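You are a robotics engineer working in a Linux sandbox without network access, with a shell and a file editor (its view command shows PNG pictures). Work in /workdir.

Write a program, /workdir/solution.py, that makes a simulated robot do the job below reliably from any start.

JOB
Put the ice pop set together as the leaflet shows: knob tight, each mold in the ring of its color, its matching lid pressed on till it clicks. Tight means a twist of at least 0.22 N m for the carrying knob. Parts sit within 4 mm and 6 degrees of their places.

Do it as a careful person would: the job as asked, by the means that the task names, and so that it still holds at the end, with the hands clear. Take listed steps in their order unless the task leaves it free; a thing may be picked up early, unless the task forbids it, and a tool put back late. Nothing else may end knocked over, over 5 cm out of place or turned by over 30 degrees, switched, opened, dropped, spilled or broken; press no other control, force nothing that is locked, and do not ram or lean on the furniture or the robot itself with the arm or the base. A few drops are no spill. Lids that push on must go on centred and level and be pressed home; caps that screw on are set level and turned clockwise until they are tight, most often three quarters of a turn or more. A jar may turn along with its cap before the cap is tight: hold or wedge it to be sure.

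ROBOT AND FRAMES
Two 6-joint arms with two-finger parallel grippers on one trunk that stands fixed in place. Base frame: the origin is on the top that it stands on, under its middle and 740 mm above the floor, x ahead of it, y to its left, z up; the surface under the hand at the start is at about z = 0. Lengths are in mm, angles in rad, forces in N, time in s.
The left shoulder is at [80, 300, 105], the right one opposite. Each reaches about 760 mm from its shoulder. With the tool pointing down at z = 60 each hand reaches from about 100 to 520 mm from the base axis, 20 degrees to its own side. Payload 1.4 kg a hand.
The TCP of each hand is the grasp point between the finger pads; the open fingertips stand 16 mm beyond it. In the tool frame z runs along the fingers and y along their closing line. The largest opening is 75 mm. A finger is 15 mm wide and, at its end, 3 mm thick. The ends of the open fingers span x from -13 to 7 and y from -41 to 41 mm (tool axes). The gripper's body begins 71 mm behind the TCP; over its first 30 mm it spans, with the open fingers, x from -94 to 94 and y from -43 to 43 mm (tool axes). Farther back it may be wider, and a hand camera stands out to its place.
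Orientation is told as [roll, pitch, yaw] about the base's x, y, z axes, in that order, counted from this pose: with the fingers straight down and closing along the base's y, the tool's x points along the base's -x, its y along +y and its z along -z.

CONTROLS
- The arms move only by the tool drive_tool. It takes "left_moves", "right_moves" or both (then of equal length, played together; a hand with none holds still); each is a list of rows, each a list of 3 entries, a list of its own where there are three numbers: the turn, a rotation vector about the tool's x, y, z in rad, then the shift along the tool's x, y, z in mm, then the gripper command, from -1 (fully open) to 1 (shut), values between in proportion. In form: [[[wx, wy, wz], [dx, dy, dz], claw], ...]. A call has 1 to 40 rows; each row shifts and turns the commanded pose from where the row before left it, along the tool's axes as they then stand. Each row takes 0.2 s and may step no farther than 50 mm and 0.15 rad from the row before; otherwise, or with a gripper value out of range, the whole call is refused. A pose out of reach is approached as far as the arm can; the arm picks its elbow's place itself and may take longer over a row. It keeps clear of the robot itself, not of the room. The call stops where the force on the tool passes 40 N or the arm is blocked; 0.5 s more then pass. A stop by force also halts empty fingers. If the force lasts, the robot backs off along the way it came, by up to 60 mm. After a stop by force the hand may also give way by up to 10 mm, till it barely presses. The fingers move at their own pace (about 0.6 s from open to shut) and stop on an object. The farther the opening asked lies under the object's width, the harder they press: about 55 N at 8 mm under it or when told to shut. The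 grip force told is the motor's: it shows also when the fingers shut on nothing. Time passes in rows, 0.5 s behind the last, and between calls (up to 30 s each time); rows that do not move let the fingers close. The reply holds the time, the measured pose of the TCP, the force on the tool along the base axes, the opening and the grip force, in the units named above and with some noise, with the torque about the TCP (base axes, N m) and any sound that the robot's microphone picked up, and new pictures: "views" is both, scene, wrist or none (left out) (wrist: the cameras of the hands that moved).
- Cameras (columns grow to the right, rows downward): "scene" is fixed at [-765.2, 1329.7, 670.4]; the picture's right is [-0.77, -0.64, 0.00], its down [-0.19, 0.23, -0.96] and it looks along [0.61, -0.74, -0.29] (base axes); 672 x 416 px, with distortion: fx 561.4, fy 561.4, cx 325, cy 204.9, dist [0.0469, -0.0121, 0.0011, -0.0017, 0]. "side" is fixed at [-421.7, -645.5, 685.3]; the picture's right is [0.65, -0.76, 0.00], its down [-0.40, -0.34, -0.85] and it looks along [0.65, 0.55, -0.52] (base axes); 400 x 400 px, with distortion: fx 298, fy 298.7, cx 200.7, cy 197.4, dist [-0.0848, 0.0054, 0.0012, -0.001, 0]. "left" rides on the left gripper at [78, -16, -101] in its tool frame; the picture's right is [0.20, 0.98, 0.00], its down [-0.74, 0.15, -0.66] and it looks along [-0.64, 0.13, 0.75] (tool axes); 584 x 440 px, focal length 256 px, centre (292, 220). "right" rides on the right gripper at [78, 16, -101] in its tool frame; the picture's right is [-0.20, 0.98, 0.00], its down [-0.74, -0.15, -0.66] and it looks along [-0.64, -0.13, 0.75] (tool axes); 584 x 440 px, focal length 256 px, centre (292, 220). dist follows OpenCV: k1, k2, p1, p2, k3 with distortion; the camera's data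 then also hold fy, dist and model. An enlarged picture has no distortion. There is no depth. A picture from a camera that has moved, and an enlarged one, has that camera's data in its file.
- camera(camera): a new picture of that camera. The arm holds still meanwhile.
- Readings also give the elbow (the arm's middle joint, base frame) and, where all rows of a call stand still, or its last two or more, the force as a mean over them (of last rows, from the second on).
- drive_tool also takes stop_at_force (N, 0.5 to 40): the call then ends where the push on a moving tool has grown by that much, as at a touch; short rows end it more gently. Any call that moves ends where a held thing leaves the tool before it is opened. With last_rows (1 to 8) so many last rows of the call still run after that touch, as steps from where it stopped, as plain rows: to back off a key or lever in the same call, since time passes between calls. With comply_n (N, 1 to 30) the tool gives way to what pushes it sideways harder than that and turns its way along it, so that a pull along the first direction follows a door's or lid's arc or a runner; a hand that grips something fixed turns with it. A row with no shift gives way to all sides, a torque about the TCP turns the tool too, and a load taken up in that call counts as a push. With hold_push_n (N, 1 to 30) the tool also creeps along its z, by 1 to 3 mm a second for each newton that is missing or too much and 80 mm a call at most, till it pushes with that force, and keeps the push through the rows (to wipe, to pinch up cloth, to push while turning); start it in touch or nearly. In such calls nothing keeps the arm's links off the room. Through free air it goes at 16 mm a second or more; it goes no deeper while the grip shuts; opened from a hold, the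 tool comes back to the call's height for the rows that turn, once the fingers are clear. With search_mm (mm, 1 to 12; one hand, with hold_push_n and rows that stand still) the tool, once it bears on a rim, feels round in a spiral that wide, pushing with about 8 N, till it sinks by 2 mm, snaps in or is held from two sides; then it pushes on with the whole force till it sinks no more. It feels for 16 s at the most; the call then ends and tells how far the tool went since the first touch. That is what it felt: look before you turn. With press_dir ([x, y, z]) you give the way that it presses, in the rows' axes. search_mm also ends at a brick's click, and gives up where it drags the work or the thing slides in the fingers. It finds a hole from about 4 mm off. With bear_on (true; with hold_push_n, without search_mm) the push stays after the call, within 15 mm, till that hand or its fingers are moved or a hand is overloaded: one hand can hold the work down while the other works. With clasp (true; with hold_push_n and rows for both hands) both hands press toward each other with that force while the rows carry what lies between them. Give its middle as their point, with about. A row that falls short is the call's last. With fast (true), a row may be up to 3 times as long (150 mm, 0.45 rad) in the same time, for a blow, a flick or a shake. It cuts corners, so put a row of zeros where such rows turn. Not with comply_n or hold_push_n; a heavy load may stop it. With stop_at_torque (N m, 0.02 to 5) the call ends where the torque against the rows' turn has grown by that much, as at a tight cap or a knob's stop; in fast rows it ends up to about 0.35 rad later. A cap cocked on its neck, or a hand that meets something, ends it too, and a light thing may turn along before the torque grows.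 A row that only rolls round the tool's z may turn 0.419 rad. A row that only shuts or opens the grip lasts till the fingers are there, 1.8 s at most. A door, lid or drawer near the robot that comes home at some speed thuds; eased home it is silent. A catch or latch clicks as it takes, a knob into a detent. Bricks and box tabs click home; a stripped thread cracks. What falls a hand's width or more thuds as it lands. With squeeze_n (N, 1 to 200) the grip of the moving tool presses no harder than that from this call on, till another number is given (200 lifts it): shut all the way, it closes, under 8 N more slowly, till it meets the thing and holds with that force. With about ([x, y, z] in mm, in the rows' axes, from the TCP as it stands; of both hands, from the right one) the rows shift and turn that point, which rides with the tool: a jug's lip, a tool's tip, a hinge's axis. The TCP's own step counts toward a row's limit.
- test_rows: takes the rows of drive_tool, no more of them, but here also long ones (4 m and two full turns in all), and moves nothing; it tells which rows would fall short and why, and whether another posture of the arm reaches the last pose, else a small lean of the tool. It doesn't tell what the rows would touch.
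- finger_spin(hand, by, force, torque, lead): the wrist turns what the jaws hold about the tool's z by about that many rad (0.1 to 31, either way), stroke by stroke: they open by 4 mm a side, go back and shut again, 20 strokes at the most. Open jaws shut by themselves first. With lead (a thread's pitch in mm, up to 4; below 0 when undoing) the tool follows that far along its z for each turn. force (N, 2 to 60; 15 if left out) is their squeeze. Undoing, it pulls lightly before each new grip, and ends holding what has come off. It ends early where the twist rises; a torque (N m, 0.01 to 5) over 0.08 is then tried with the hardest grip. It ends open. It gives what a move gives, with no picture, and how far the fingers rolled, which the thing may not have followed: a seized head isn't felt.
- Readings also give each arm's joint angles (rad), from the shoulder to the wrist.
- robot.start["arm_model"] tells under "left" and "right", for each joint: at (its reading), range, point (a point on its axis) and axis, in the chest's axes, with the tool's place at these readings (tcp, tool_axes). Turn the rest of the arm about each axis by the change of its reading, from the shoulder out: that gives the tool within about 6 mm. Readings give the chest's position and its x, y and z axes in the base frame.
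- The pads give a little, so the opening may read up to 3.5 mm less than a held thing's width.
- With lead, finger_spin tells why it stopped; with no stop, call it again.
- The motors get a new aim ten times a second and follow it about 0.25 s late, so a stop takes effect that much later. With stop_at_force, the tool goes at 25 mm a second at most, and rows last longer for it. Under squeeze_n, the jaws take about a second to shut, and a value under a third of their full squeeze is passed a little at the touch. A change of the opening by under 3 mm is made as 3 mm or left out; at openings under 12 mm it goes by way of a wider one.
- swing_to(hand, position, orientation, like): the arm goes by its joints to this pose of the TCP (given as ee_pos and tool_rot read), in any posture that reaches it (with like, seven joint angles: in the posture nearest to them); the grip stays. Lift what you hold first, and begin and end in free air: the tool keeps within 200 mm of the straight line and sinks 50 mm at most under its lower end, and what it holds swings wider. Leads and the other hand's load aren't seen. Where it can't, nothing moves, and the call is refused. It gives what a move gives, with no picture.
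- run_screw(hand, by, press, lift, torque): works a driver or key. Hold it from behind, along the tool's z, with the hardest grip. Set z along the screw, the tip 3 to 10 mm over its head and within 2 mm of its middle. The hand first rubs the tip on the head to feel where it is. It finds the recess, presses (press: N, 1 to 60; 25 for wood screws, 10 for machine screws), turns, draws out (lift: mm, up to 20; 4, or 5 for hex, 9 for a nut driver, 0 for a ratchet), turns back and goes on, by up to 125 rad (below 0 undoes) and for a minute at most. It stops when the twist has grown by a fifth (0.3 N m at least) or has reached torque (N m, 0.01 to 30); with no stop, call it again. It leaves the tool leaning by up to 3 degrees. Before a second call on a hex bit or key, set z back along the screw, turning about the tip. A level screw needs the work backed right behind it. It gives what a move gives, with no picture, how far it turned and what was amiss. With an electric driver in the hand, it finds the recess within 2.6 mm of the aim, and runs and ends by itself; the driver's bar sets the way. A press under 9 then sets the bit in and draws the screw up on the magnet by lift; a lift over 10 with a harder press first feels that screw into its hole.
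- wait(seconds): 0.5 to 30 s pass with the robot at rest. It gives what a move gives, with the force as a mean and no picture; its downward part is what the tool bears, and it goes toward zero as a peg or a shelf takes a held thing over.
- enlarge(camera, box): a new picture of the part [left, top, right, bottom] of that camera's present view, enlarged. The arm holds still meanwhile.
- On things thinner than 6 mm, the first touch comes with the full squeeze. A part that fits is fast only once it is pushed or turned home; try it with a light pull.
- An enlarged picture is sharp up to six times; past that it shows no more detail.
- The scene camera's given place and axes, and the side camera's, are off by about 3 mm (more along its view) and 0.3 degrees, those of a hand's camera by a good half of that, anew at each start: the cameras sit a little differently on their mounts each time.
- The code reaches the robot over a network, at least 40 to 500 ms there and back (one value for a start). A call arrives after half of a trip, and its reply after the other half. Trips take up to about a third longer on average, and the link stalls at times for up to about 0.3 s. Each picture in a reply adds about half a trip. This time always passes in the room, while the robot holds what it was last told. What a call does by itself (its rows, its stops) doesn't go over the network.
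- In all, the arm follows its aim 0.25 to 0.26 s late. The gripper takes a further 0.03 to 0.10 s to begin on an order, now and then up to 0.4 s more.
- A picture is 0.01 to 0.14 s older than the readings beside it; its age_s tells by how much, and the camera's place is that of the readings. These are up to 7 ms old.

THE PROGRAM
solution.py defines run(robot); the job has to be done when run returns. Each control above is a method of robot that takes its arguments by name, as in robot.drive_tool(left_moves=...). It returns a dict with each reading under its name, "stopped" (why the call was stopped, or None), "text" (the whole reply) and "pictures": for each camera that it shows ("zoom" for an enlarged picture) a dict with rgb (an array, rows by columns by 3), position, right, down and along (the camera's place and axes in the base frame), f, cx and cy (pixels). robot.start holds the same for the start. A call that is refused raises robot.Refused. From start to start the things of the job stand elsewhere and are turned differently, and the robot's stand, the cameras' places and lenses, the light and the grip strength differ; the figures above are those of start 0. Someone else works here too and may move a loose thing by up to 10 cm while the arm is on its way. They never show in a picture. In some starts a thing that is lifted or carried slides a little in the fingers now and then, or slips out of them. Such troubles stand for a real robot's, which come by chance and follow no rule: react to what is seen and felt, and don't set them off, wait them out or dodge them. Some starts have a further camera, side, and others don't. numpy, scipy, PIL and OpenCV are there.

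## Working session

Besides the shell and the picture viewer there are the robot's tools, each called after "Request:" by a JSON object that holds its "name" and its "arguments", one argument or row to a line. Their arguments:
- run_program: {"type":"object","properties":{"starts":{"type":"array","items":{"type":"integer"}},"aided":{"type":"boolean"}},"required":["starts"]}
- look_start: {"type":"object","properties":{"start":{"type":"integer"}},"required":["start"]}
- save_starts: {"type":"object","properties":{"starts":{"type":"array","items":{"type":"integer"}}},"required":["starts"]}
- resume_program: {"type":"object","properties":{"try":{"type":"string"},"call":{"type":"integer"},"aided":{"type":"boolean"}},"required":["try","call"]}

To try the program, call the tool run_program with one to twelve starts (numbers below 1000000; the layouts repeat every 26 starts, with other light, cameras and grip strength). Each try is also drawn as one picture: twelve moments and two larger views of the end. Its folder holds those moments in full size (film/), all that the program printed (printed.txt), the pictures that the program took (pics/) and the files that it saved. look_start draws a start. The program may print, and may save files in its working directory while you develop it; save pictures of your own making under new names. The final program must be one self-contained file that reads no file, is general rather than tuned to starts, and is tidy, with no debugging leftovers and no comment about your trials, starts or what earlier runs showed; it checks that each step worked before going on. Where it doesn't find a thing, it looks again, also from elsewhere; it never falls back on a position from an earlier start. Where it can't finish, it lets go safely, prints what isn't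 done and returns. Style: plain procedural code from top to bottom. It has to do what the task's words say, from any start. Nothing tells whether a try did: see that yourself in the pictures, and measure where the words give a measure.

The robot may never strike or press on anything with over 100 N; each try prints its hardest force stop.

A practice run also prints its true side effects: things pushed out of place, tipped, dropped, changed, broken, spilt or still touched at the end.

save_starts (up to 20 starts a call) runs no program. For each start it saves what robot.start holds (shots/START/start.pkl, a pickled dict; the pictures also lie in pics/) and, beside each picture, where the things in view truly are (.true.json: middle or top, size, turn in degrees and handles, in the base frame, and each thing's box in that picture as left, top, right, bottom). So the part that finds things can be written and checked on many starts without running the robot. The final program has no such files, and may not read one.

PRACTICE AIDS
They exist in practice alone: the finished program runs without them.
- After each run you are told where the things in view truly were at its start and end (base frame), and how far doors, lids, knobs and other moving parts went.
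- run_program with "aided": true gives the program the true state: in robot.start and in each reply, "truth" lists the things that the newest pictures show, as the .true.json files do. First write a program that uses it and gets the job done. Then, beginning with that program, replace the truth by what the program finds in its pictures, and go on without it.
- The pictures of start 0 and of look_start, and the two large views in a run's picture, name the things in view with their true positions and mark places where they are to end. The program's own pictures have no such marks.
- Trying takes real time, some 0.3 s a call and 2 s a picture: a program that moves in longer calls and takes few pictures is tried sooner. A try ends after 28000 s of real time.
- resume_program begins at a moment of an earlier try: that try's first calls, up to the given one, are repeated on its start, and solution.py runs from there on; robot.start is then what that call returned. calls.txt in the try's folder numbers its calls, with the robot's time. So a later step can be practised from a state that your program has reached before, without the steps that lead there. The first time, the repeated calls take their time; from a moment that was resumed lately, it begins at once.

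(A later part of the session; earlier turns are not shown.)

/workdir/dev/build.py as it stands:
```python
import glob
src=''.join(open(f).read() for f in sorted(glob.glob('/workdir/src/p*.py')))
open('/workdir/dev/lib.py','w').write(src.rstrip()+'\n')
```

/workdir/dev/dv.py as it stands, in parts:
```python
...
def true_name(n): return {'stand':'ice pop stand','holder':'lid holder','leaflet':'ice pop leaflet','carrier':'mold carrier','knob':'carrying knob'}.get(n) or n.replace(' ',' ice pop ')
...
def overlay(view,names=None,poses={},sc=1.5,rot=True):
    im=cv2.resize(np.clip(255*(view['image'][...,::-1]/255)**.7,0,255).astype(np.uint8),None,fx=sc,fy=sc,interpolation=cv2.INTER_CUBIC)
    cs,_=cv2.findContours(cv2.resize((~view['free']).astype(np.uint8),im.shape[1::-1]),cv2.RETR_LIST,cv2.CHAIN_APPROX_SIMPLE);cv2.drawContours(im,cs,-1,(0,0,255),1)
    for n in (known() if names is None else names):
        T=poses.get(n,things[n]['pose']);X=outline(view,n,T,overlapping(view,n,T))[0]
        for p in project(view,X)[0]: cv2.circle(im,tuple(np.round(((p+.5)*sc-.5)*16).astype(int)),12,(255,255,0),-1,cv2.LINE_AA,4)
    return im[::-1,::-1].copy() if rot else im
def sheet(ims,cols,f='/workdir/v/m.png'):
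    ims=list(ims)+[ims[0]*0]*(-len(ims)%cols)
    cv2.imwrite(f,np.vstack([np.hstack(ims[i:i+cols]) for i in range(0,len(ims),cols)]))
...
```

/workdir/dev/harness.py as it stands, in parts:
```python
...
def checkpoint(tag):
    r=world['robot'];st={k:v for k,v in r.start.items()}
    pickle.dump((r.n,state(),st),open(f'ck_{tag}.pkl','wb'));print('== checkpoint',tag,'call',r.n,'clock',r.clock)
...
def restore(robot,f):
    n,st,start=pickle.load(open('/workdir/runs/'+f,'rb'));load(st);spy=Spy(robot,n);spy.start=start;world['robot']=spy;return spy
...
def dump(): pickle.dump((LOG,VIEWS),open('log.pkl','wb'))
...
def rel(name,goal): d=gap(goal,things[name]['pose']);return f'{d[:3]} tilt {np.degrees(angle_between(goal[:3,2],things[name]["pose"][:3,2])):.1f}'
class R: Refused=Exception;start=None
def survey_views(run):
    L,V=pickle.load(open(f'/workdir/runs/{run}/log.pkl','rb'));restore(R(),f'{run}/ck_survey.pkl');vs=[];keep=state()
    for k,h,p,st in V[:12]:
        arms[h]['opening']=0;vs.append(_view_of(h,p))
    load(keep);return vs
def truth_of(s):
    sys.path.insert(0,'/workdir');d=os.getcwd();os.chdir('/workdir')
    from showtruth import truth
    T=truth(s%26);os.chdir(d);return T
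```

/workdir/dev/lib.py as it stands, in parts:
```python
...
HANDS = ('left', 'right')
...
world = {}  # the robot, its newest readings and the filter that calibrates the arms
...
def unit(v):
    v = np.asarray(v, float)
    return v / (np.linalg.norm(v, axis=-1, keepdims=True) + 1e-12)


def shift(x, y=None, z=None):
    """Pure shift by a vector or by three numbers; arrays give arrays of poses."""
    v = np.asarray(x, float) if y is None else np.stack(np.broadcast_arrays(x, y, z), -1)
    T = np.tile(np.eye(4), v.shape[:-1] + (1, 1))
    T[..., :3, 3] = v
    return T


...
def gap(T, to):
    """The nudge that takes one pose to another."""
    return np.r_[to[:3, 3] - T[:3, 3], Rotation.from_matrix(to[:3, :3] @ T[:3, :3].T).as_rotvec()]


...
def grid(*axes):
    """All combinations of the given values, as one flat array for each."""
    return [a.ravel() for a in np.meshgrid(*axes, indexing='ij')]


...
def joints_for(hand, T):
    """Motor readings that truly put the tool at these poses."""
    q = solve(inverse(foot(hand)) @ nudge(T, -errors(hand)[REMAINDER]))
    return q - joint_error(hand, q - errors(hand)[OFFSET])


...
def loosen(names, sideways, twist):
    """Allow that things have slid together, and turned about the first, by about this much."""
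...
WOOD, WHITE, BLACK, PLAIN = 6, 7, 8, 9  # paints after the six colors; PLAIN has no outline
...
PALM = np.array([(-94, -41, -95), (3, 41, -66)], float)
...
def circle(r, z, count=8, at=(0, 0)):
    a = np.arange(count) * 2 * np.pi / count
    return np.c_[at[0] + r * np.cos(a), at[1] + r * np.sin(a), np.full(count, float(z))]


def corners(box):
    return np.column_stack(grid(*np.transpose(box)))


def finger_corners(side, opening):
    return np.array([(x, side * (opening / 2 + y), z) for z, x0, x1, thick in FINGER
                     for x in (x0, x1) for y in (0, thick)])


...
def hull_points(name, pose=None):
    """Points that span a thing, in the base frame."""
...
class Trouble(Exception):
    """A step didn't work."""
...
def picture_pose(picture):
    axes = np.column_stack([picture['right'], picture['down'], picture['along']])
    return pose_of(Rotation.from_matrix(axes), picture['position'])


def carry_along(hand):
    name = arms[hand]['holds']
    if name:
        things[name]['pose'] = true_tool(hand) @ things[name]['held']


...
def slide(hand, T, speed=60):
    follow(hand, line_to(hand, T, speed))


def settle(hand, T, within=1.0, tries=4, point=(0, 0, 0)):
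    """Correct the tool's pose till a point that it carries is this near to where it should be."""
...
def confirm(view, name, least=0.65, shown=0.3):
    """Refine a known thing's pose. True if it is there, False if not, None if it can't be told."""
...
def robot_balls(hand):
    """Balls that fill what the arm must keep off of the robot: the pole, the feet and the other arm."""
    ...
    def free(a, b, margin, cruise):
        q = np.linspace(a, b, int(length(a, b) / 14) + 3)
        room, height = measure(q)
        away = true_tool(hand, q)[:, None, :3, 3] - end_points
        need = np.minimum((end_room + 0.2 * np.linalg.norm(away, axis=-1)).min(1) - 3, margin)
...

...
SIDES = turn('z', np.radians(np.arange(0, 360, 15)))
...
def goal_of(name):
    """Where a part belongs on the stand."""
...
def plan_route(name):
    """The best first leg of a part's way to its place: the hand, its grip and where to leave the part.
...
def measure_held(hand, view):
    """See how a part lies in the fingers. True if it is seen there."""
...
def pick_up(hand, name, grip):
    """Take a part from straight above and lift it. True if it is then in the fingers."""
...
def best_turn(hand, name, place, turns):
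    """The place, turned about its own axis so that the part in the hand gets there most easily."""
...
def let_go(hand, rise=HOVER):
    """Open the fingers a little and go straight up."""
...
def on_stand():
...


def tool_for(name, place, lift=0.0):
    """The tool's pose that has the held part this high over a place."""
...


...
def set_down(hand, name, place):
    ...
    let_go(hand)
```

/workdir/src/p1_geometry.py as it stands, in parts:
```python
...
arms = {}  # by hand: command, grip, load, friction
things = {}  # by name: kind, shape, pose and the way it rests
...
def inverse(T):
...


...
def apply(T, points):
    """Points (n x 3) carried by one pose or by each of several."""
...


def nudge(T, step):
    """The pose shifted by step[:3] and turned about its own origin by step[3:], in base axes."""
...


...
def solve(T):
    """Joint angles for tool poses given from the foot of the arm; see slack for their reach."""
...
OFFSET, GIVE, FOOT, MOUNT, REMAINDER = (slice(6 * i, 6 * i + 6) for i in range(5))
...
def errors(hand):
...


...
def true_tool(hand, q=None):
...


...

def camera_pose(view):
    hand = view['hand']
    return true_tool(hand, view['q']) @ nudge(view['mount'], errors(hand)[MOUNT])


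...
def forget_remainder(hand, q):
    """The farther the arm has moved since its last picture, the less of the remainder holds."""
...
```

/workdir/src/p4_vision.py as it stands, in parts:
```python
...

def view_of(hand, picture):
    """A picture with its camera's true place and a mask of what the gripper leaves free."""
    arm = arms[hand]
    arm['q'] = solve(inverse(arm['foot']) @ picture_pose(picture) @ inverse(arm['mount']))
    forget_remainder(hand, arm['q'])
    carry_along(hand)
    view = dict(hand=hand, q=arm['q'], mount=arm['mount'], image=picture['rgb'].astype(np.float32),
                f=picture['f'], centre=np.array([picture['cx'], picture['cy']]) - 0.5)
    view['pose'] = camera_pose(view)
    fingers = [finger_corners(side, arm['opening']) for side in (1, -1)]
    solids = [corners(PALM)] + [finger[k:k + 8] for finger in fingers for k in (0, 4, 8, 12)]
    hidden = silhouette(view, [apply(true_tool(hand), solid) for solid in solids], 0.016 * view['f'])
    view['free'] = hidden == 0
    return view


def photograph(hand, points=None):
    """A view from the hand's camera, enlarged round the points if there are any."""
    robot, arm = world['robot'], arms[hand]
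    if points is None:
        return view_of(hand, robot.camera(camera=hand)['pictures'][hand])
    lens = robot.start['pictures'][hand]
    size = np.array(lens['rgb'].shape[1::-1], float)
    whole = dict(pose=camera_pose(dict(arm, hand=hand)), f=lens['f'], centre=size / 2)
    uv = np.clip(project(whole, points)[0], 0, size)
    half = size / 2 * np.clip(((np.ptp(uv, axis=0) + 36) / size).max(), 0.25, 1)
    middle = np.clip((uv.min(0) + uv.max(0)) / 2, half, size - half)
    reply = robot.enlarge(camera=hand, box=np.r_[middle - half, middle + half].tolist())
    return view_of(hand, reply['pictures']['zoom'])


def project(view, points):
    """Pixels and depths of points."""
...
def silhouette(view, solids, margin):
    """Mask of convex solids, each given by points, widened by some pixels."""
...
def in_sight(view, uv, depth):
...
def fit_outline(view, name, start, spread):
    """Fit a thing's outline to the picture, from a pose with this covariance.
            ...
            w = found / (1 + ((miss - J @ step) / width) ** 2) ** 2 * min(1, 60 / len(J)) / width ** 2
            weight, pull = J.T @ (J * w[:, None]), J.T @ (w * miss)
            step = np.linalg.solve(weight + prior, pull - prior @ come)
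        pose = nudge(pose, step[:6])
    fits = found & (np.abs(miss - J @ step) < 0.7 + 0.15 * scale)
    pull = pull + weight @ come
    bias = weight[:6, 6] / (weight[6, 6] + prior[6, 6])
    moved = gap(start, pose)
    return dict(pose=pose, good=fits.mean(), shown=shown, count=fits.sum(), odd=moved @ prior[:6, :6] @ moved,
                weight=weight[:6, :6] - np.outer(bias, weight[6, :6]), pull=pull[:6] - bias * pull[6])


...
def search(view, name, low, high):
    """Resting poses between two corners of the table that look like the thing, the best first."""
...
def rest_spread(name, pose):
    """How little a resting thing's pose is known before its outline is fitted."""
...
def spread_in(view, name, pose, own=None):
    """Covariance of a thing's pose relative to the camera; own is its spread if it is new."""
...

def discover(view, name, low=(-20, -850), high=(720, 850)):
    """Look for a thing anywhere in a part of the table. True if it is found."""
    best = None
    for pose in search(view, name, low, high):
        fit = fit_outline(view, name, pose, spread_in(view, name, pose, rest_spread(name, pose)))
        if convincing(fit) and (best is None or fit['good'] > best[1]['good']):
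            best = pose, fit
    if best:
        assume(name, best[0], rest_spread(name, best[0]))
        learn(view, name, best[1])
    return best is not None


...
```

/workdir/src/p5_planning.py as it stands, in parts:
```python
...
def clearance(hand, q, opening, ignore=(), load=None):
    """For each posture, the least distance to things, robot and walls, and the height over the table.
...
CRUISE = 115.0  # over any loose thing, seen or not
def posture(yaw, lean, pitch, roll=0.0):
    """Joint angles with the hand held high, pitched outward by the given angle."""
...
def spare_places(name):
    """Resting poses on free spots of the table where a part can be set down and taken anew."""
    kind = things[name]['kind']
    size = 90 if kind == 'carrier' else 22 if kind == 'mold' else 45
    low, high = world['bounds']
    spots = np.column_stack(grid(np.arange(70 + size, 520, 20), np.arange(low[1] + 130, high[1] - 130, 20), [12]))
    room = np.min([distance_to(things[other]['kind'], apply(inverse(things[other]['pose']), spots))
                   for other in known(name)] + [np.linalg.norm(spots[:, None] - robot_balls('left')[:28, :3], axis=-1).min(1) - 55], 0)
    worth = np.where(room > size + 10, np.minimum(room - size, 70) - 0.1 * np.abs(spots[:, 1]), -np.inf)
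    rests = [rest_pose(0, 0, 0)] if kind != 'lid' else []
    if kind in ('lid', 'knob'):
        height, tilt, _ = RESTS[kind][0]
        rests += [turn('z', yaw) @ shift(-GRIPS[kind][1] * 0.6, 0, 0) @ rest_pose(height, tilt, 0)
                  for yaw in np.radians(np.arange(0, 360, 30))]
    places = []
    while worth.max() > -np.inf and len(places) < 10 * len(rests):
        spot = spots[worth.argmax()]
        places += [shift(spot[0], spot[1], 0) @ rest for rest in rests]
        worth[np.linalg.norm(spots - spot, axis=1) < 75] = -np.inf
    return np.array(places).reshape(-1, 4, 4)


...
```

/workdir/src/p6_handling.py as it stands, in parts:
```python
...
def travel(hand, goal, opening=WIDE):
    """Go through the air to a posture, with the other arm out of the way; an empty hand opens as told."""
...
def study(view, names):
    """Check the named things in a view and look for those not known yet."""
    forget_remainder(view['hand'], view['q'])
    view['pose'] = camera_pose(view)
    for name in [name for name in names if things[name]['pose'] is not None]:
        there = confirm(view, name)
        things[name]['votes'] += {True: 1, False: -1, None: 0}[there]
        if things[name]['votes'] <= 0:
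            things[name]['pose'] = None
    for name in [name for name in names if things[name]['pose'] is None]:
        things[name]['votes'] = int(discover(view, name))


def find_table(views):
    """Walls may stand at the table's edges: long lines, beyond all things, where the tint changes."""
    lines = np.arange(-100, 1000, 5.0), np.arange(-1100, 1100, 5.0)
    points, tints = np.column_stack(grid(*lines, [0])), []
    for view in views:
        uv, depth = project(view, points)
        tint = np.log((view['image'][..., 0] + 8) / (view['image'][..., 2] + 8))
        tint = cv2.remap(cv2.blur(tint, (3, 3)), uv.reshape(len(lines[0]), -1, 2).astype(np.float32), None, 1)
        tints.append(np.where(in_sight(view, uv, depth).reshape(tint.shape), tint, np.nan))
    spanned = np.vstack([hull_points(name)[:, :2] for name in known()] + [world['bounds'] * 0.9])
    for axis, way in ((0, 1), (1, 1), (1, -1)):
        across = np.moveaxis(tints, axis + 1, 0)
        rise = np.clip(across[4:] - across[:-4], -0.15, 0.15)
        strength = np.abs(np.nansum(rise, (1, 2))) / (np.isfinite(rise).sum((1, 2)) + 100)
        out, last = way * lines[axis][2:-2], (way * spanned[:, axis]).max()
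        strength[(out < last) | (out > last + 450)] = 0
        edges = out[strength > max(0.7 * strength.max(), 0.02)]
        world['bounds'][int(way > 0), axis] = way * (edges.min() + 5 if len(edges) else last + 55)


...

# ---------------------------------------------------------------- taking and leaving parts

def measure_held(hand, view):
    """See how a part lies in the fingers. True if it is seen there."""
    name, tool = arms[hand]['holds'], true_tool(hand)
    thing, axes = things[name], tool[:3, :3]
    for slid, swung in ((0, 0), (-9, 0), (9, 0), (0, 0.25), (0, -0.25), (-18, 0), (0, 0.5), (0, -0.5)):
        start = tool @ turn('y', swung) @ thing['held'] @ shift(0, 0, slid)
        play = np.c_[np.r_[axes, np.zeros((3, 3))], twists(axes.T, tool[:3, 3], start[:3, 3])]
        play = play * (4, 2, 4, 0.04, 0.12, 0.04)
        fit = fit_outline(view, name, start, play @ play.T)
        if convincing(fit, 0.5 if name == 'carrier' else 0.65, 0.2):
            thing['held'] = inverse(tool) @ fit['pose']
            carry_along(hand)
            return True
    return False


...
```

View /workdir/v/m.png

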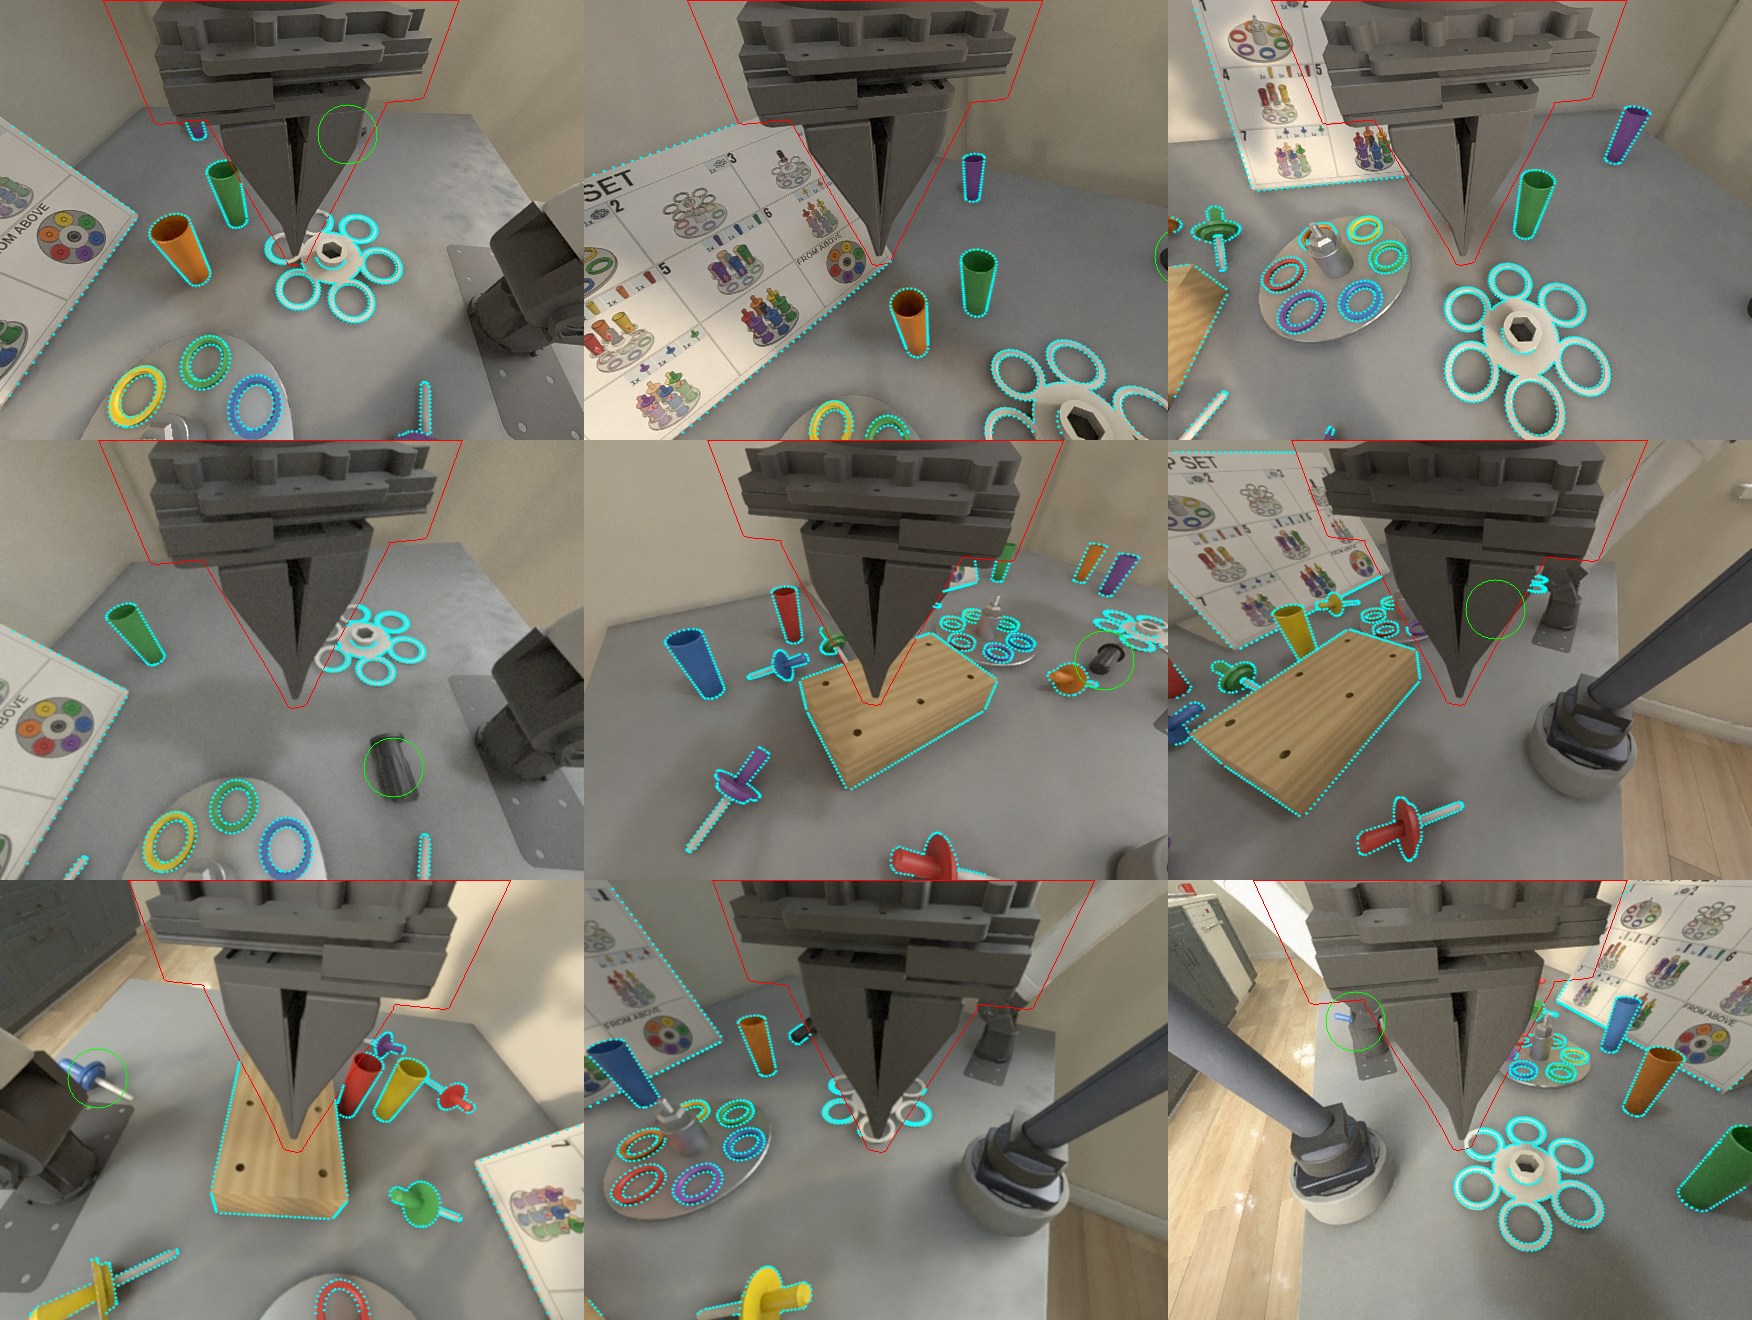

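```bash
cd /workdir && python - <<'E'
def sub(f,a,b):
    s=open(f).read();assert a in s,(f,a);open(f,'w').write(s.replace(a,b))
sub('src/p4_vision.py','''def view_of(hand, picture):
    """A picture with its camera's true place and a mask of what the gripper leaves free."""
    arm = arms[hand]
    arm['q'] = solve(inverse(arm['foot']) @ picture_pose(picture) @ inverse(arm['mount']))
    forget_remainder(hand, arm['q'])
    carry_along(hand)
    view = dict(hand=hand, q=arm['q'], mount=arm['mount'], image=picture['rgb'].astype(np.float32),
                f=picture['f'], centre=np.array([picture['cx'], picture['cy']]) - 0.5)
    view['pose'] = camera_pose(view)
    fingers = [finger_corners(side, arm['opening']) for side in (1, -1)]
    solids = [corners(PALM)] + [finger[k:k + 8] for finger in fingers for k in (0, 4, 8, 12)]
    hidden = silhouette(view, [apply(true_tool(hand), solid) for solid in solids], 0.016 * view['f'])
    view['free'] = hidden == 0
    return view
''','''def view_from(hand, q, opening, picture):
    """A picture with its camera's true place in a posture, and a mask of what the robot leaves free."""
    view = dict(hand=hand, q=q, image=picture['rgb'], f=picture['f'],
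                centre=np.array([picture['cx'], picture['cy']]) - 0.5)
    view['pose'] = camera_pose(hand, q)
    fingers = [finger_corners(side, opening) for side in (1, -1)]
    solids = [corners(PALM)] + [finger[k:k + 8] for finger in fingers for k in (0, 4, 8, 12)]
    tool = true_tool(hand, q)
    hidden = silhouette(view, [apply(tool, solid) for solid in solids], 0.016 * view['f'])
    balls = robot_balls(hand)
    for uv, depth, size in zip(*project(view, balls[:, :3]), balls[:, 3]):
        if depth > 2 * size:
            cv2.circle(hidden, uv.astype(int).tolist(), int(0.8 * size * view['f'] / depth), 1, -1)
    view['free'] = hidden == 0
    return view


def view_of(hand, picture):
    arm = arms[hand]
    arm['q'] = solve(inverse(arm['foot']) @ picture_pose(picture) @ inverse(arm['mount']))
    forget_remainder(hand, arm['q'])
    carry_along(hand)
    return view_from(hand, arm['q'], arm['opening'], dict(picture, rgb=picture['rgb'].astype(np.float32)))
''')
sub('src/p4_vision.py',"camera_pose(dict(arm, hand=hand))","camera_pose(hand, arm['q'])")
sub('src/p4_vision.py',"low=(-20, -850), high=(720, 850)","low=(-40, -850), high=(740, 850)")
sub('src/p1_geometry.py','''def camera_pose(view):
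    hand = view['hand']
    return true_tool(hand, view['q']) @ nudge(view['mount'], errors(hand)[MOUNT])''','''def camera_pose(hand, q):
    return true_tool(hand, q) @ nudge(arms[hand]['mount'], errors(hand)[MOUNT])''')
sub('src/p1_geometry.py',"view['pose'] = camera_pose(view)","view['pose'] = camera_pose(view['hand'], view['q'])")
sub('src/p6_handling.py',"view['pose'] = camera_pose(view)","view['pose'] = camera_pose(view['hand'], view['q'])")
E
python dev/build.py; cat > dev/t17.py <<'E'
from harness import *
run,n,k=sys.argv[1],sys.argv[2],int(sys.argv[3])
vs=survey_views(run);v=vs[k];c=truth_of(int(run.split('start')[1]))[true_name(n)]['centre'];print(c)
things[n]['pose']=None;P={}
for pose in search(v,n,(-20,-850),(720,850)):
    fit=fit_outline(v,n,pose,spread_in(v,n,pose,rest_spread(n,pose)));print(centre(n,pose),centre(n,fit['pose']),{k:x for k,x in fit.items() if k in('good','shown','count','odd')})
    if np.linalg.norm(centre(n,pose)-c)<40 and not P: P={n:fit['pose']}
sheet([overlay(v,list(P),P,sc=2)],1)
E
python dev/t17.py 013_start6 knob 6
```

```text
[188.0, -272.0, 16.0]
[  15. -400.   30.] [  11.83 -403.48   30.14] {'good': np.float64(0.21428571428571427), 'shown': 1.0, 'count': np.int64(9), 'odd': np.float64(0.1840601826116147)}
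[   3.84 -411.16   15.91] [   8.2  -407.9    15.73] {'good': np.float64(0.21428571428571427), 'shown': 1.0, 'count': np.int64(9), 'odd': np.float64(0.21547492802901094)}
[  10.92 -405.04   15.91] [  10.12 -406.76   15.96] {'good': np.float64(0.2), 'shown': 0.9523809523809523, 'count': np.int64(8), 'odd': np.float64(0.09621362842922482)}
[ 190.   -270.07   15.91] [ 186.12 -270.99   15.69] {'good': np.float64(0.7), 'shown': 1.0, 'count': np.int64(49), 'odd': np.float64(0.3392532557998079)}
```

View /workdir/v/m.png

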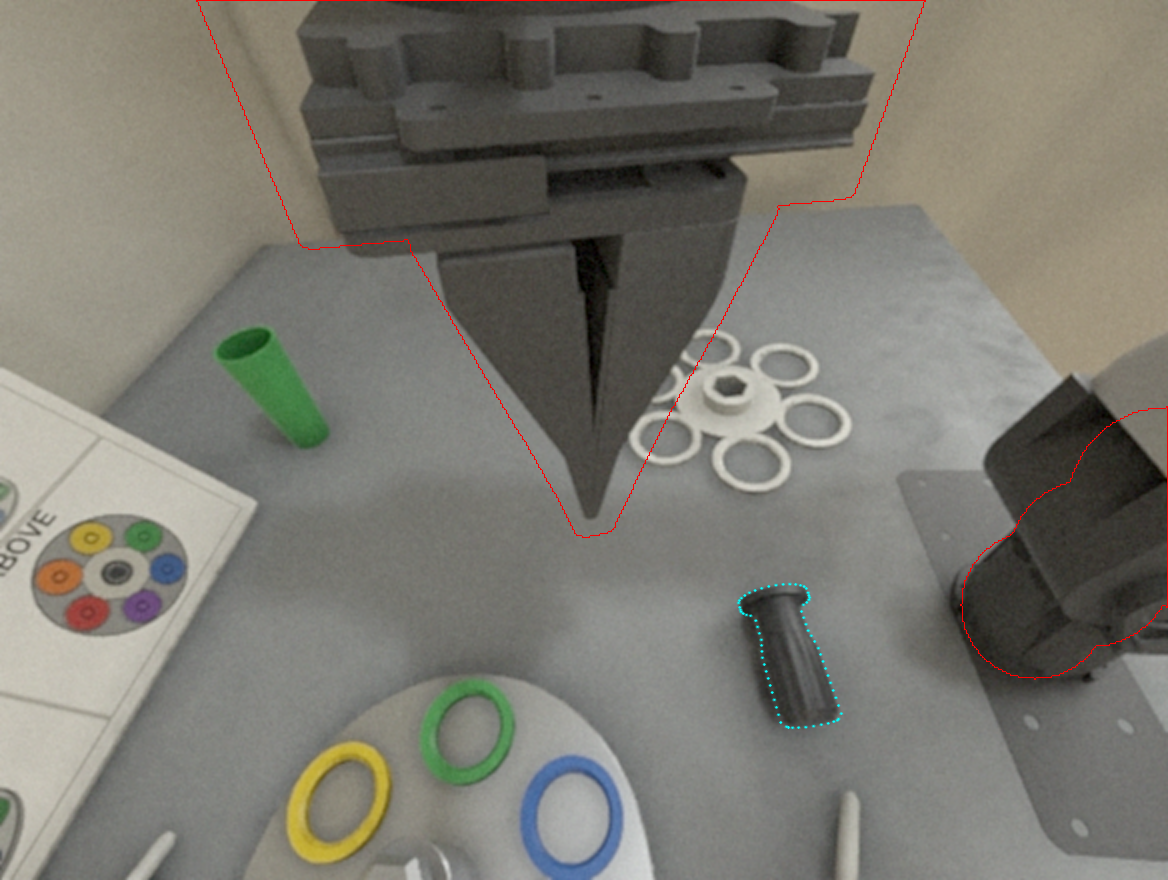

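```bash
cd /workdir && python - <<'E'
def sub(f,a,b):
    s=open(f).read();assert a in s,(f,a);open(f,'w').write(s.replace(a,b))
sub('src/p4_vision.py','''    return dict(pose=pose, good=fits.mean(), shown=shown, count=fits.sum(), odd=moved @ prior[:6, :6] @ moved,
''','''    good = fits.mean() / np.where(paints < WHITE, 1, 0.75).mean()  # shadows swallow black and white edges
    return dict(pose=pose, good=good, shown=shown, count=fits.sum(), odd=moved @ prior[:6, :6] @ moved,
''')
sub('src/p6_handling.py',"0.5 if name == 'carrier' else 0.65","0.65")
sub('src/p5_planning.py',"np.arange(70 + size, 520, 20)","np.arange(100 + size, 520, 20)")
sub('src/p6_handling.py','''# ---------------------------------------------------------------- taking and leaving parts
''','''def viewpoints(spots):
    """Clear postures of either hand for looking, and how well each shows each of these spots."""
    yaws, reaches, rolls = grid(np.arange(-2.1, 2.2, 0.35), range(3), (-1.3, -0.6, 0, 0.6, 1.3))
    leans = ((-0.45, 0.05), (-0.15, 0.2), (0.2, 0.5))
    postures = np.array([posture(yaw, *leans[k], roll) for yaw, k, roll in zip(yaws, reaches, rolls)])
    looks, shows = [], []
    for hand in HANDS:
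        room, height = clearance(hand, postures, 0)
        for q in postures[(room > 18) & (height > CRUISE)]:
            view = view_from(hand, q, 0, world['robot'].start['pictures'][hand])
            rays = view['pose'][:3, 3] - spots
            seen = np.all([in_sight(view, *project(view, spots + aside)) for aside in circle(45, 0, 4)], 0)
            looks.append((hand, q))
            shows.append(seen * unit(rays)[:, 2] * np.clip(2.2 - np.linalg.norm(rays, axis=1) / 300, 0, 1))
    return looks, np.array(shows)


def look_for(name):
    """Look from one side after another, first where the thing was last, till two pictures show it."""
    thing, (low, high) = things[name], world['bounds']
    spots = np.column_stack(grid(np.arange(low[0], high[0], 30), np.arange(low[1], high[1], 30), [30]))
    looks, shows = viewpoints(spots)
    unseen, last = np.ones(len(spots)), thing['pose']
    for _ in range(14):
        if thing['votes'] >= 2:
            return
        last = last if thing['pose'] is None else thing['pose']
        reach = 50 if thing['votes'] else 130
        near = 0 if last is None else np.linalg.norm((spots - last[:3, 3])[:, :2], axis=1) < reach
        best = (shows @ (unseen * (1 + 200 * near))).argmax()
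        hand, q = looks[best]
        unseen *= 1 - 0.85 * shows[best]
        shows[best] = 0
        travel(hand, q, 0)
        study(photograph(hand), [name])
    if not thing['votes']:
        raise Trouble(f'the {name} is nowhere to be seen')


# ---------------------------------------------------------------- taking and leaving parts
''')
E
python dev/build.py; cat > dev/t18.py <<'E'
from harness import *
restore(R(),'013_start9/ck_survey.pkl');low,high=world['bounds']
spots = np.column_stack(grid(np.arange(low[0], high[0], 30), np.arange(low[1], high[1], 30), [30]))
t=time.time();looks,shows=viewpoints(spots);print(len(looks),time.time()-t)
unseen=np.ones(len(spots))
for k in range(14):
    b=(shows@unseen).argmax();unseen*=1-.85*shows[b];shows[b]=0;print(looks[b],true_tool(*looks[b])[:3,3],unseen.mean().round(2))
print((9*unseen).astype(int).reshape(len(np.arange(low[0], high[0], 30)),-1)[::-1,::-1])
E
python dev/t18.py | sed 's/ \+/ /g'
```

```text
260 0.8314416408538818
('right', array([ 1.05, -0.15, 1.61, 1.48, 0. , -1.3 ])) [150.68 -60.15 212.25] 0.91
('left', array([ 0. , -0.15, 1.61, 1.48, 0. , 1.3 ])) [320.24 255.56 212.86] 0.82
('left', array([0.35, 0.2 , 0.96, 1.48, 0. , 1.3 ])) [435.65 390.47 299.08] 0.75
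('right', array([ 0.7 , 0.2 , 0.96, 1.48, 0. , -1.3 ])) [323.89 -25.47 298.89] 0.68
('right', array([ 0. , -0.15, 1.61, 1.48, 0. , -1.3 ])) [ 315.65 -259.54 215.61] 0.62
('left', array([-0.7 , -0.15, 1.61, 1.48, 0. , -1.3 ])) [282.59 167.68 210.41] 0.57
('left', array([0.7 , 0.2 , 0.96, 1.48, 0. , 1.3 ])) [380.94 513.26 298.35] 0.52
('left', array([-0.35, -0.15, 1.61, 1.48, 0. , 1.3 ])) [290.3 169.78 212.04] 0.49
('right', array([ 0.35, -0.15, 1.61, 1.48, 0. , 1.3 ])) [ 317.87 -252.86 214.42] 0.45
('right', array([-0.35, -0.15, 1.61, 1.48, 0. , -1.3 ])) [ 314.86 -349.45 215.9 ] 0.42
('left', array([ 0.7 , -0.15, 1.61, 1.48, 0. , 0.6 ])) [257.28 427.07 207.47] 0.39
('right', array([ 0.35, 0.2 , 0.96, 1.48, 0. , -0.6 ])) [ 389.72 -157.32 288.8 ] 0.37
('left', array([0. , 0.2 , 0.96, 1.48, 0. , 0. ])) [414.17 296.29 282.28] 0.34
('right', array([ 1.4 , -0.15, 1.61, 1.48, 0. , -1.3 ])) [ 62.23 -44.1 210.76] 0.32
[[8 8 7 ... 7 7 8]
 [8 7 6 ... 6 7 5]
 [5 6 6 ... 4 4 5]
 ...
 [5 4 3 ... 4 3 3]
 [6 5 4 ... 5 5 5]
 [6 6 5 ... 9 5 6]]
```

```bash
cd /workdir && python - <<'E'
def sub(f,a,b):
    s=open(f).read();assert a in s,(f,a);open(f,'w').write(s.replace(a,b))
s=open('src/p6_handling.py').read()
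a=s.index('def viewpoints');b=s.index('# ---------------------------------------------------------------- taking')
s=s[:a]+'''def coverage(view, spots):
    """How well a view shows each of these spots, from 0 to 1."""
    rays = view['pose'][:3, 3] - spots
    seen = np.all([in_sight(view, *project(view, spots + aside)) for aside in circle(30, 0, 4)], 0)
    steep, near = 2.5 * unit(rays)[:, 2] - 0.9, 2.5 - np.linalg.norm(rays, axis=1) / 250
    return seen * np.clip(steep, 0, 1) * np.clip(near, 0, 1)


def viewpoints():
    """What either camera would see from each of many clear postures."""
    yaws, reaches, rolls = grid(np.arange(-2.1, 2.2, 0.35), range(3), (-1.3, -0.6, 0, 0.6, 1.3))
    leans = ((-0.45, 0.05), (-0.15, 0.2), (0.2, 0.5))
    postures = np.array([posture(yaw, *leans[k], roll) for yaw, k, roll in zip(yaws, reaches, rolls)])
    views = []
    for hand in HANDS:
        room, height = clearance(hand, postures, 0)
        lens = world['robot'].start['pictures'][hand]
        views += [view_from(hand, q, 0, lens) for q in postures[(room > 18) & (height > CRUISE)]]
    return views


def look_for(name, earlier=()):
    """Look from one side after another, first where the thing was last, till two pictures show it."""
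    thing, (low, high) = things[name], world['bounds']
    spots = np.column_stack(grid(np.arange(low[0], high[0] - 90, 25), np.arange(low[1] + 30, high[1] - 20, 25), [30]))
    looks = viewpoints()
    shows = np.array([coverage(view, spots) for view in looks])
    unseen, last = np.ones(len(spots)), thing['pose']
    for view in earlier:
        unseen *= 1 - 0.9 * coverage(view, spots)
    for _ in range(18):
        last = last if thing['pose'] is None else thing['pose']
        weight = unseen.copy()
        if last is not None:
            away = np.linalg.norm((spots - last[:3, 3])[:, :2], axis=1)
            weight = np.exp(-away / 30) if thing['votes'] else unseen * (1 + 100 * (away < 130))
        best = (shows @ weight).argmax()
        unseen *= 1 - 0.9 * shows[best]
        shows[best] = 0
        travel(looks[best]['hand'], looks[best]['q'], 0)
        study(photograph(looks[best]['hand']), [name])
        if thing['votes'] >= 2:
            return
    if not thing['votes']:
        raise Trouble(f'the {name} is nowhere to be seen')


'''+s[b:]
open('src/p6_handling.py','w').write(s)
sub('src/p6_handling.py',"    find_table(views)\n","""    find_table(views)
    for name, thing in things.items():
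        if thing['votes'] < 2:
            look_for(name, views)
""")
E
python dev/build.py; cat > dev/t18.py <<'E'
from harness import *
np.set_printoptions(threshold=100000)
vs=survey_views(sys.argv[1]);low,high=world['bounds']
ax=np.arange(low[0], high[0] - 90, 25), np.arange(low[1] + 30, high[1] - 20, 25)
spots = np.column_stack(grid(*ax, [30]))
looks=viewpoints();shows=np.array([coverage(view, spots) for view in looks])
unseen=np.ones(len(spots))
for v in vs: unseen*=1-.9*coverage(v,spots)
def show(): return [''.join(' .23456789'[i] for i in r) for r in (9.9*unseen).astype(int).reshape(len(ax[0]),-1)[::-1,::-1]]
a=show()
for k in range(8):
    b=(shows@unseen).argmax();unseen*=1-.9*shows[b];shows[b]=0;print(looks[b]['hand'],looks[b]['q'],unseen.mean().round(2))
for x,y in zip(a,show()): print(x,'|',y)
E
python dev/t18.py 013_start2
```

```text
right [-1.05  0.2   0.96  1.48  0.   -1.3 ] 0.28
right [-0.7   0.2   0.96  1.48  0.   -1.3 ] 0.24
right [-1.4  -0.15  1.61  1.48  0.   -1.3 ] 0.21
right [-0.35  0.2   0.96  1.48  0.    0.6 ] 0.19
left [-1.4  -0.15  1.61  1.48  0.    1.3 ] 0.16
left [-0.35  0.2   0.96  1.48  0.    0.6 ] 0.15
right [-0.35  0.2   0.96  1.48  0.    0.  ] 0.13
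right [ 1.75 -0.15  1.61  1.48  0.    1.3 ] 0.12
76433344444466669766555344444346677889999999999 | 65322222222233446544443222.....2222334455334567
65522223333345587555444233332235567799999999999 | 543.........22344333333.....   ....223344233456
554.....222234775543333.222...44556789898999999 | 432.    .   ..33222222.          ....223..23345
44..     ....7644432222  .    33455887678899999 | 32           22..22..2.             ...  ..2345
..          33333322.         22344755667899999 | .               ...2.                     ..234
.          .2222222..          .233434567889999 |                  22..                      .223
.           .........             2233467788999 |                ......                       .23
                                 ...23456778999 |                                           ..23.
                                   .23456678899 |                                           ..2 .
                                   .22345677899 |                                            ...2
                                   ..2345667889 |                                              .2
                                    ..234567899 |                                              .2
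                                     .234567999 |                                              .2
                                     .223458999 |                                             .22
              .                      ..23488999 |               .                             222
                                      349999999 |                                                
                                    .2299999999 |                                                
                                    ..999999999 |                                               2
.                               .    9999999999 | .                               .             2
.       87               8     ..23456779999999 | .                        4                    2
..  99  87              88 99  .234556778899999 | ..  92                  34 67                 2
2..9999 99             7999999.2234566788999999 | 2..999                 .345999.               2
22999999976            999999992345567788999999 | 2299999                   99999       ..     .3
39999999976   29999    799999999445677888999999 | 39999999       999        99999      ..22   ..4
49999999876  9999999  6779999999456677889999999 | 4999999       99999        999.      22233 ..24
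999999988766 9999999  6778999999966778889999999 | 99999755 32.  99999        .92...    3334452235
```

```bash
cd /workdir && cat > solution.py <<'E'
import sys; sys.path.insert(0,'/workdir/dev')
from harness import *
def run(robot):
  try:
    restore(robot,'012_start12/ck_down.pkl');world['bounds']=np.array([(0,-680),(745,535.)])
    things['stand']['pose']=things['stand']['pose']@shift(0,0,-2)
    h='right';slide(h,true_tool(h),20);let_go(h);things['carrier']['placed']=True
    loosen(on_stand(),2,.03);v=photograph(h);print(confirm(v,'stand'),confirm(v,'carrier'),rel('carrier',goal_of('carrier')))
    name='knob'
    while True:
        h,G,via,c=plan_route(name);print(h,'lean',np.degrees(np.arctan2(np.hypot(*G[:2,2]),-G[2,2])),via is not None and via[:3,2:].T,c)
        print(pick_up(h,name,G),arms[h]['opening'],gap(np.eye(4),things[name]['held']@G))
        checkpoint('picked')
        if via is None: break
        set_down(h,name,via)
    tn=best_turn(h,name,goal_of(name),SIDES)
    tool=lambda up:tool_for(name,goal_of(name)@tn,up)
    travel(h,joints_for(h,tool(45)))
    loosen(on_stand(),2,.03)
    v=photograph(h,np.vstack([hull_points('stand'),hull_points(name)]));print(confirm(v,'stand'),confirm(v,'carrier'),measure_held(h,v),gap(np.eye(4),things[name]['held']@G))
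    slide(h,tool(24),25);print(settle(h,tool(20)))
    checkpoint('hover')
    for up in (20,16,12,8,4,0,-4,-8):
        slide(h,tool(up),25);print(up,rel(name,goal_of(name)),arms[h]['force'])
        if up in(20,-8): v=photograph(h,hull_points(name));print(measure_held(h,v),rel(name,goal_of(name)))
    checkpoint('down')
  finally: dump()
E
```

```text
(no output)
```

Request:
{"name": "resume_program", "arguments": {
  "try": "012_start12",
  "call": 63
}}

```text
start 12: the program ran to its end; ended at 165 s after 43 calls; force stops 0; side effects: pop knob is still touched; picture: runs/014_start12/film.png
truly, at the start (base frame, mm): ice pop stand middle [347.0, -70.0, 45.0], turned -90.0 degrees; mold carrier middle [256.0, -299.0, 9.0], turned -21.0 degrees; red ice pop mold middle [438.0, 368.0, 48.0], turned 104.0 degrees; orange ice pop mold middle [566.0, -474.0, 48.0], turned 147.0 degrees; yellow ice pop mold middle [483.0, 206.0, 48.0], turned -89.0 degrees; green ice pop mold middle [437.0, -494.0, 48.0], turned -147.0 degrees; blue ice pop mold middle [158.0, 28.0, 48.0], turned 32.0 degrees; purple ice pop mold middle [326.0, -473.0, 48.0], turned -98.0 degrees; carrying knob middle [159.0, -489.0, 16.0], turned -46.0 degrees; red ice pop lid middle [397.0, 234.0, 18.0], turned 79.0 degrees; orange ice pop lid middle [149.0, 139.0, 18.0], turned 131.0 degrees; yellow ice pop lid middle [160.0, -94.0, 18.0], turned 104.0 degrees; green ice pop lid middle [257.0, 378.0, 18.0], turned 76.0 degrees; blue ice pop lid middle [61.0, 121.0, 18.0], turned -103.0 degrees; purple ice pop lid middle [433.0, 76.0, 18.0], turned -42.0 degrees; lid holder middle [287.0, 175.0, 29.0], turned -90.0 degrees
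truly, at the end (base frame, mm): ice pop stand middle [347.0, -70.0, 45.0], turned -90.0 degrees; mold carrier middle [347.0, -70.0, 64.0], turned 30.0 degrees; red ice pop mold middle [438.0, 368.0, 48.0], turned 104.0 degrees; orange ice pop mold middle [566.0, -474.0, 48.0], turned 147.0 degrees; yellow ice pop mold middle [483.0, 206.0, 48.0], turned -89.0 degrees; green ice pop mold middle [437.0, -494.0, 48.0], turned -147.0 degrees; blue ice pop mold middle [158.0, 28.0, 48.0], turned 32.0 degrees; purple ice pop mold middle [326.0, -473.0, 48.0], turned -98.0 degrees; carrying knob middle [347.0, -70.0, 111.0], turned -127.0 degrees; red ice pop lid middle [397.0, 234.0, 18.0], turned 79.0 degrees; orange ice pop lid middle [149.0, 139.0, 18.0], turned 131.0 degrees; yellow ice pop lid middle [160.0, -94.0, 18.0], turned 104.0 degrees; green ice pop lid middle [257.0, 378.0, 18.0], turned 76.0 degrees; blue ice pop lid middle [61.0, 121.0, 18.0], turned -103.0 degrees; purple ice pop lid middle [433.0, 76.0, 18.0], turned -42.0 degrees; lid holder middle [287.0, 175.0, 29.0], turned -90.0 degrees
True True [-0.01 -0.04 -0.23] tilt 0.1
right lean 90.0 [[   0.5     0.86   -0.07]
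 [ 190.9  -434.42   18.  ]] 2.529822188396585
True 27.3 [ 1.51 -0.37 -2.36 -0.    0.01  0.02]
== checkpoint picked call 75 clock 116.6
right lean 52.50000000000001 False 0.6013857070661013
True 27.0 [ 0.4   0.03 -0.58  0.   -0.   -0.  ]
== checkpoint picked call 89 clock 141.2
None True True [ 0.29  0.02  0.08  0.   -0.    0.  ]
1.0167781148309758
== checkpoint hover call 96 clock 155.1
20 [-1.09 -0.69 18.75] tilt 0.3 [-0.4  0.3 -0.1]
True [-0.91 -1.   19.01] tilt 0.0
16 [ 0.63  1.52 17.5 ] tilt 0.4 [ 0.4 -0.5  0.4]
12 [ 1.18 -0.58 11.42] tilt 0.3 [-0.2  1.3  0.9]
8 [ 0.87 -0.52  8.73] tilt 0.2 [-0.3 -0.5  0.5]
4 [ 1.25 -0.16  6.91] tilt 0.1 [-0.1 -0.6  3.7]
0 [0.59 1.09 6.76] tilt 0.4 [-2.7 -2.2  7.5]
-4 [2.78 0.5  6.48] tilt 1.8 [-4.4 -3.7  6.1]
-8 [2.2  1.69 5.81] tilt 2.0 [-9.  -6.5 13.2]
True [0.95 0.59 5.82] tilt 0.2
== checkpoint down call 106 clock 165.2
```

```bash
cd /workdir && ls runs/014_start12/pics; cat > dev/pics.py <<'E'
import sys,cv2,glob,numpy as np
run=sys.argv[1];fs=sorted(glob.glob(f'/workdir/runs/{run}/pics/*.png'))
ims=[]
for k in sys.argv[2:]:
    f=fs[int(k)];im=cv2.imread(f)
    if 'scene' not in f and 'side' not in f: im=im[::-1,::-1]
    im=cv2.resize(im,(584,440));im=(255*(im/255)**.8).astype(np.uint8);cv2.putText(im,f.split('/')[-1],(3,14),0,.5,(0,255,255));ims.append(im)
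c=min(3,len(ims));ims+=[ims[0]*0]*(-len(ims)%c)
cv2.imwrite('/workdir/v/m.png',np.vstack([np.hstack(ims[i:i+c]) for i in range(0,len(ims),c)]))
E
python dev/pics.py 014_start12 -8 -7 -5 -4 -3 -1
```

```text
079_zoom.json
079_zoom.png
083_right.json
083_right.png
086_right.json
086_right.png
093_zoom.json
093_zoom.png
096_right.json
096_right.png
103_right.json
103_right.png
110_zoom.json
110_zoom.png
113_zoom.json
113_zoom.png
120_zoom.json
120_zoom.png
129_zoom.json
129_zoom.png
```

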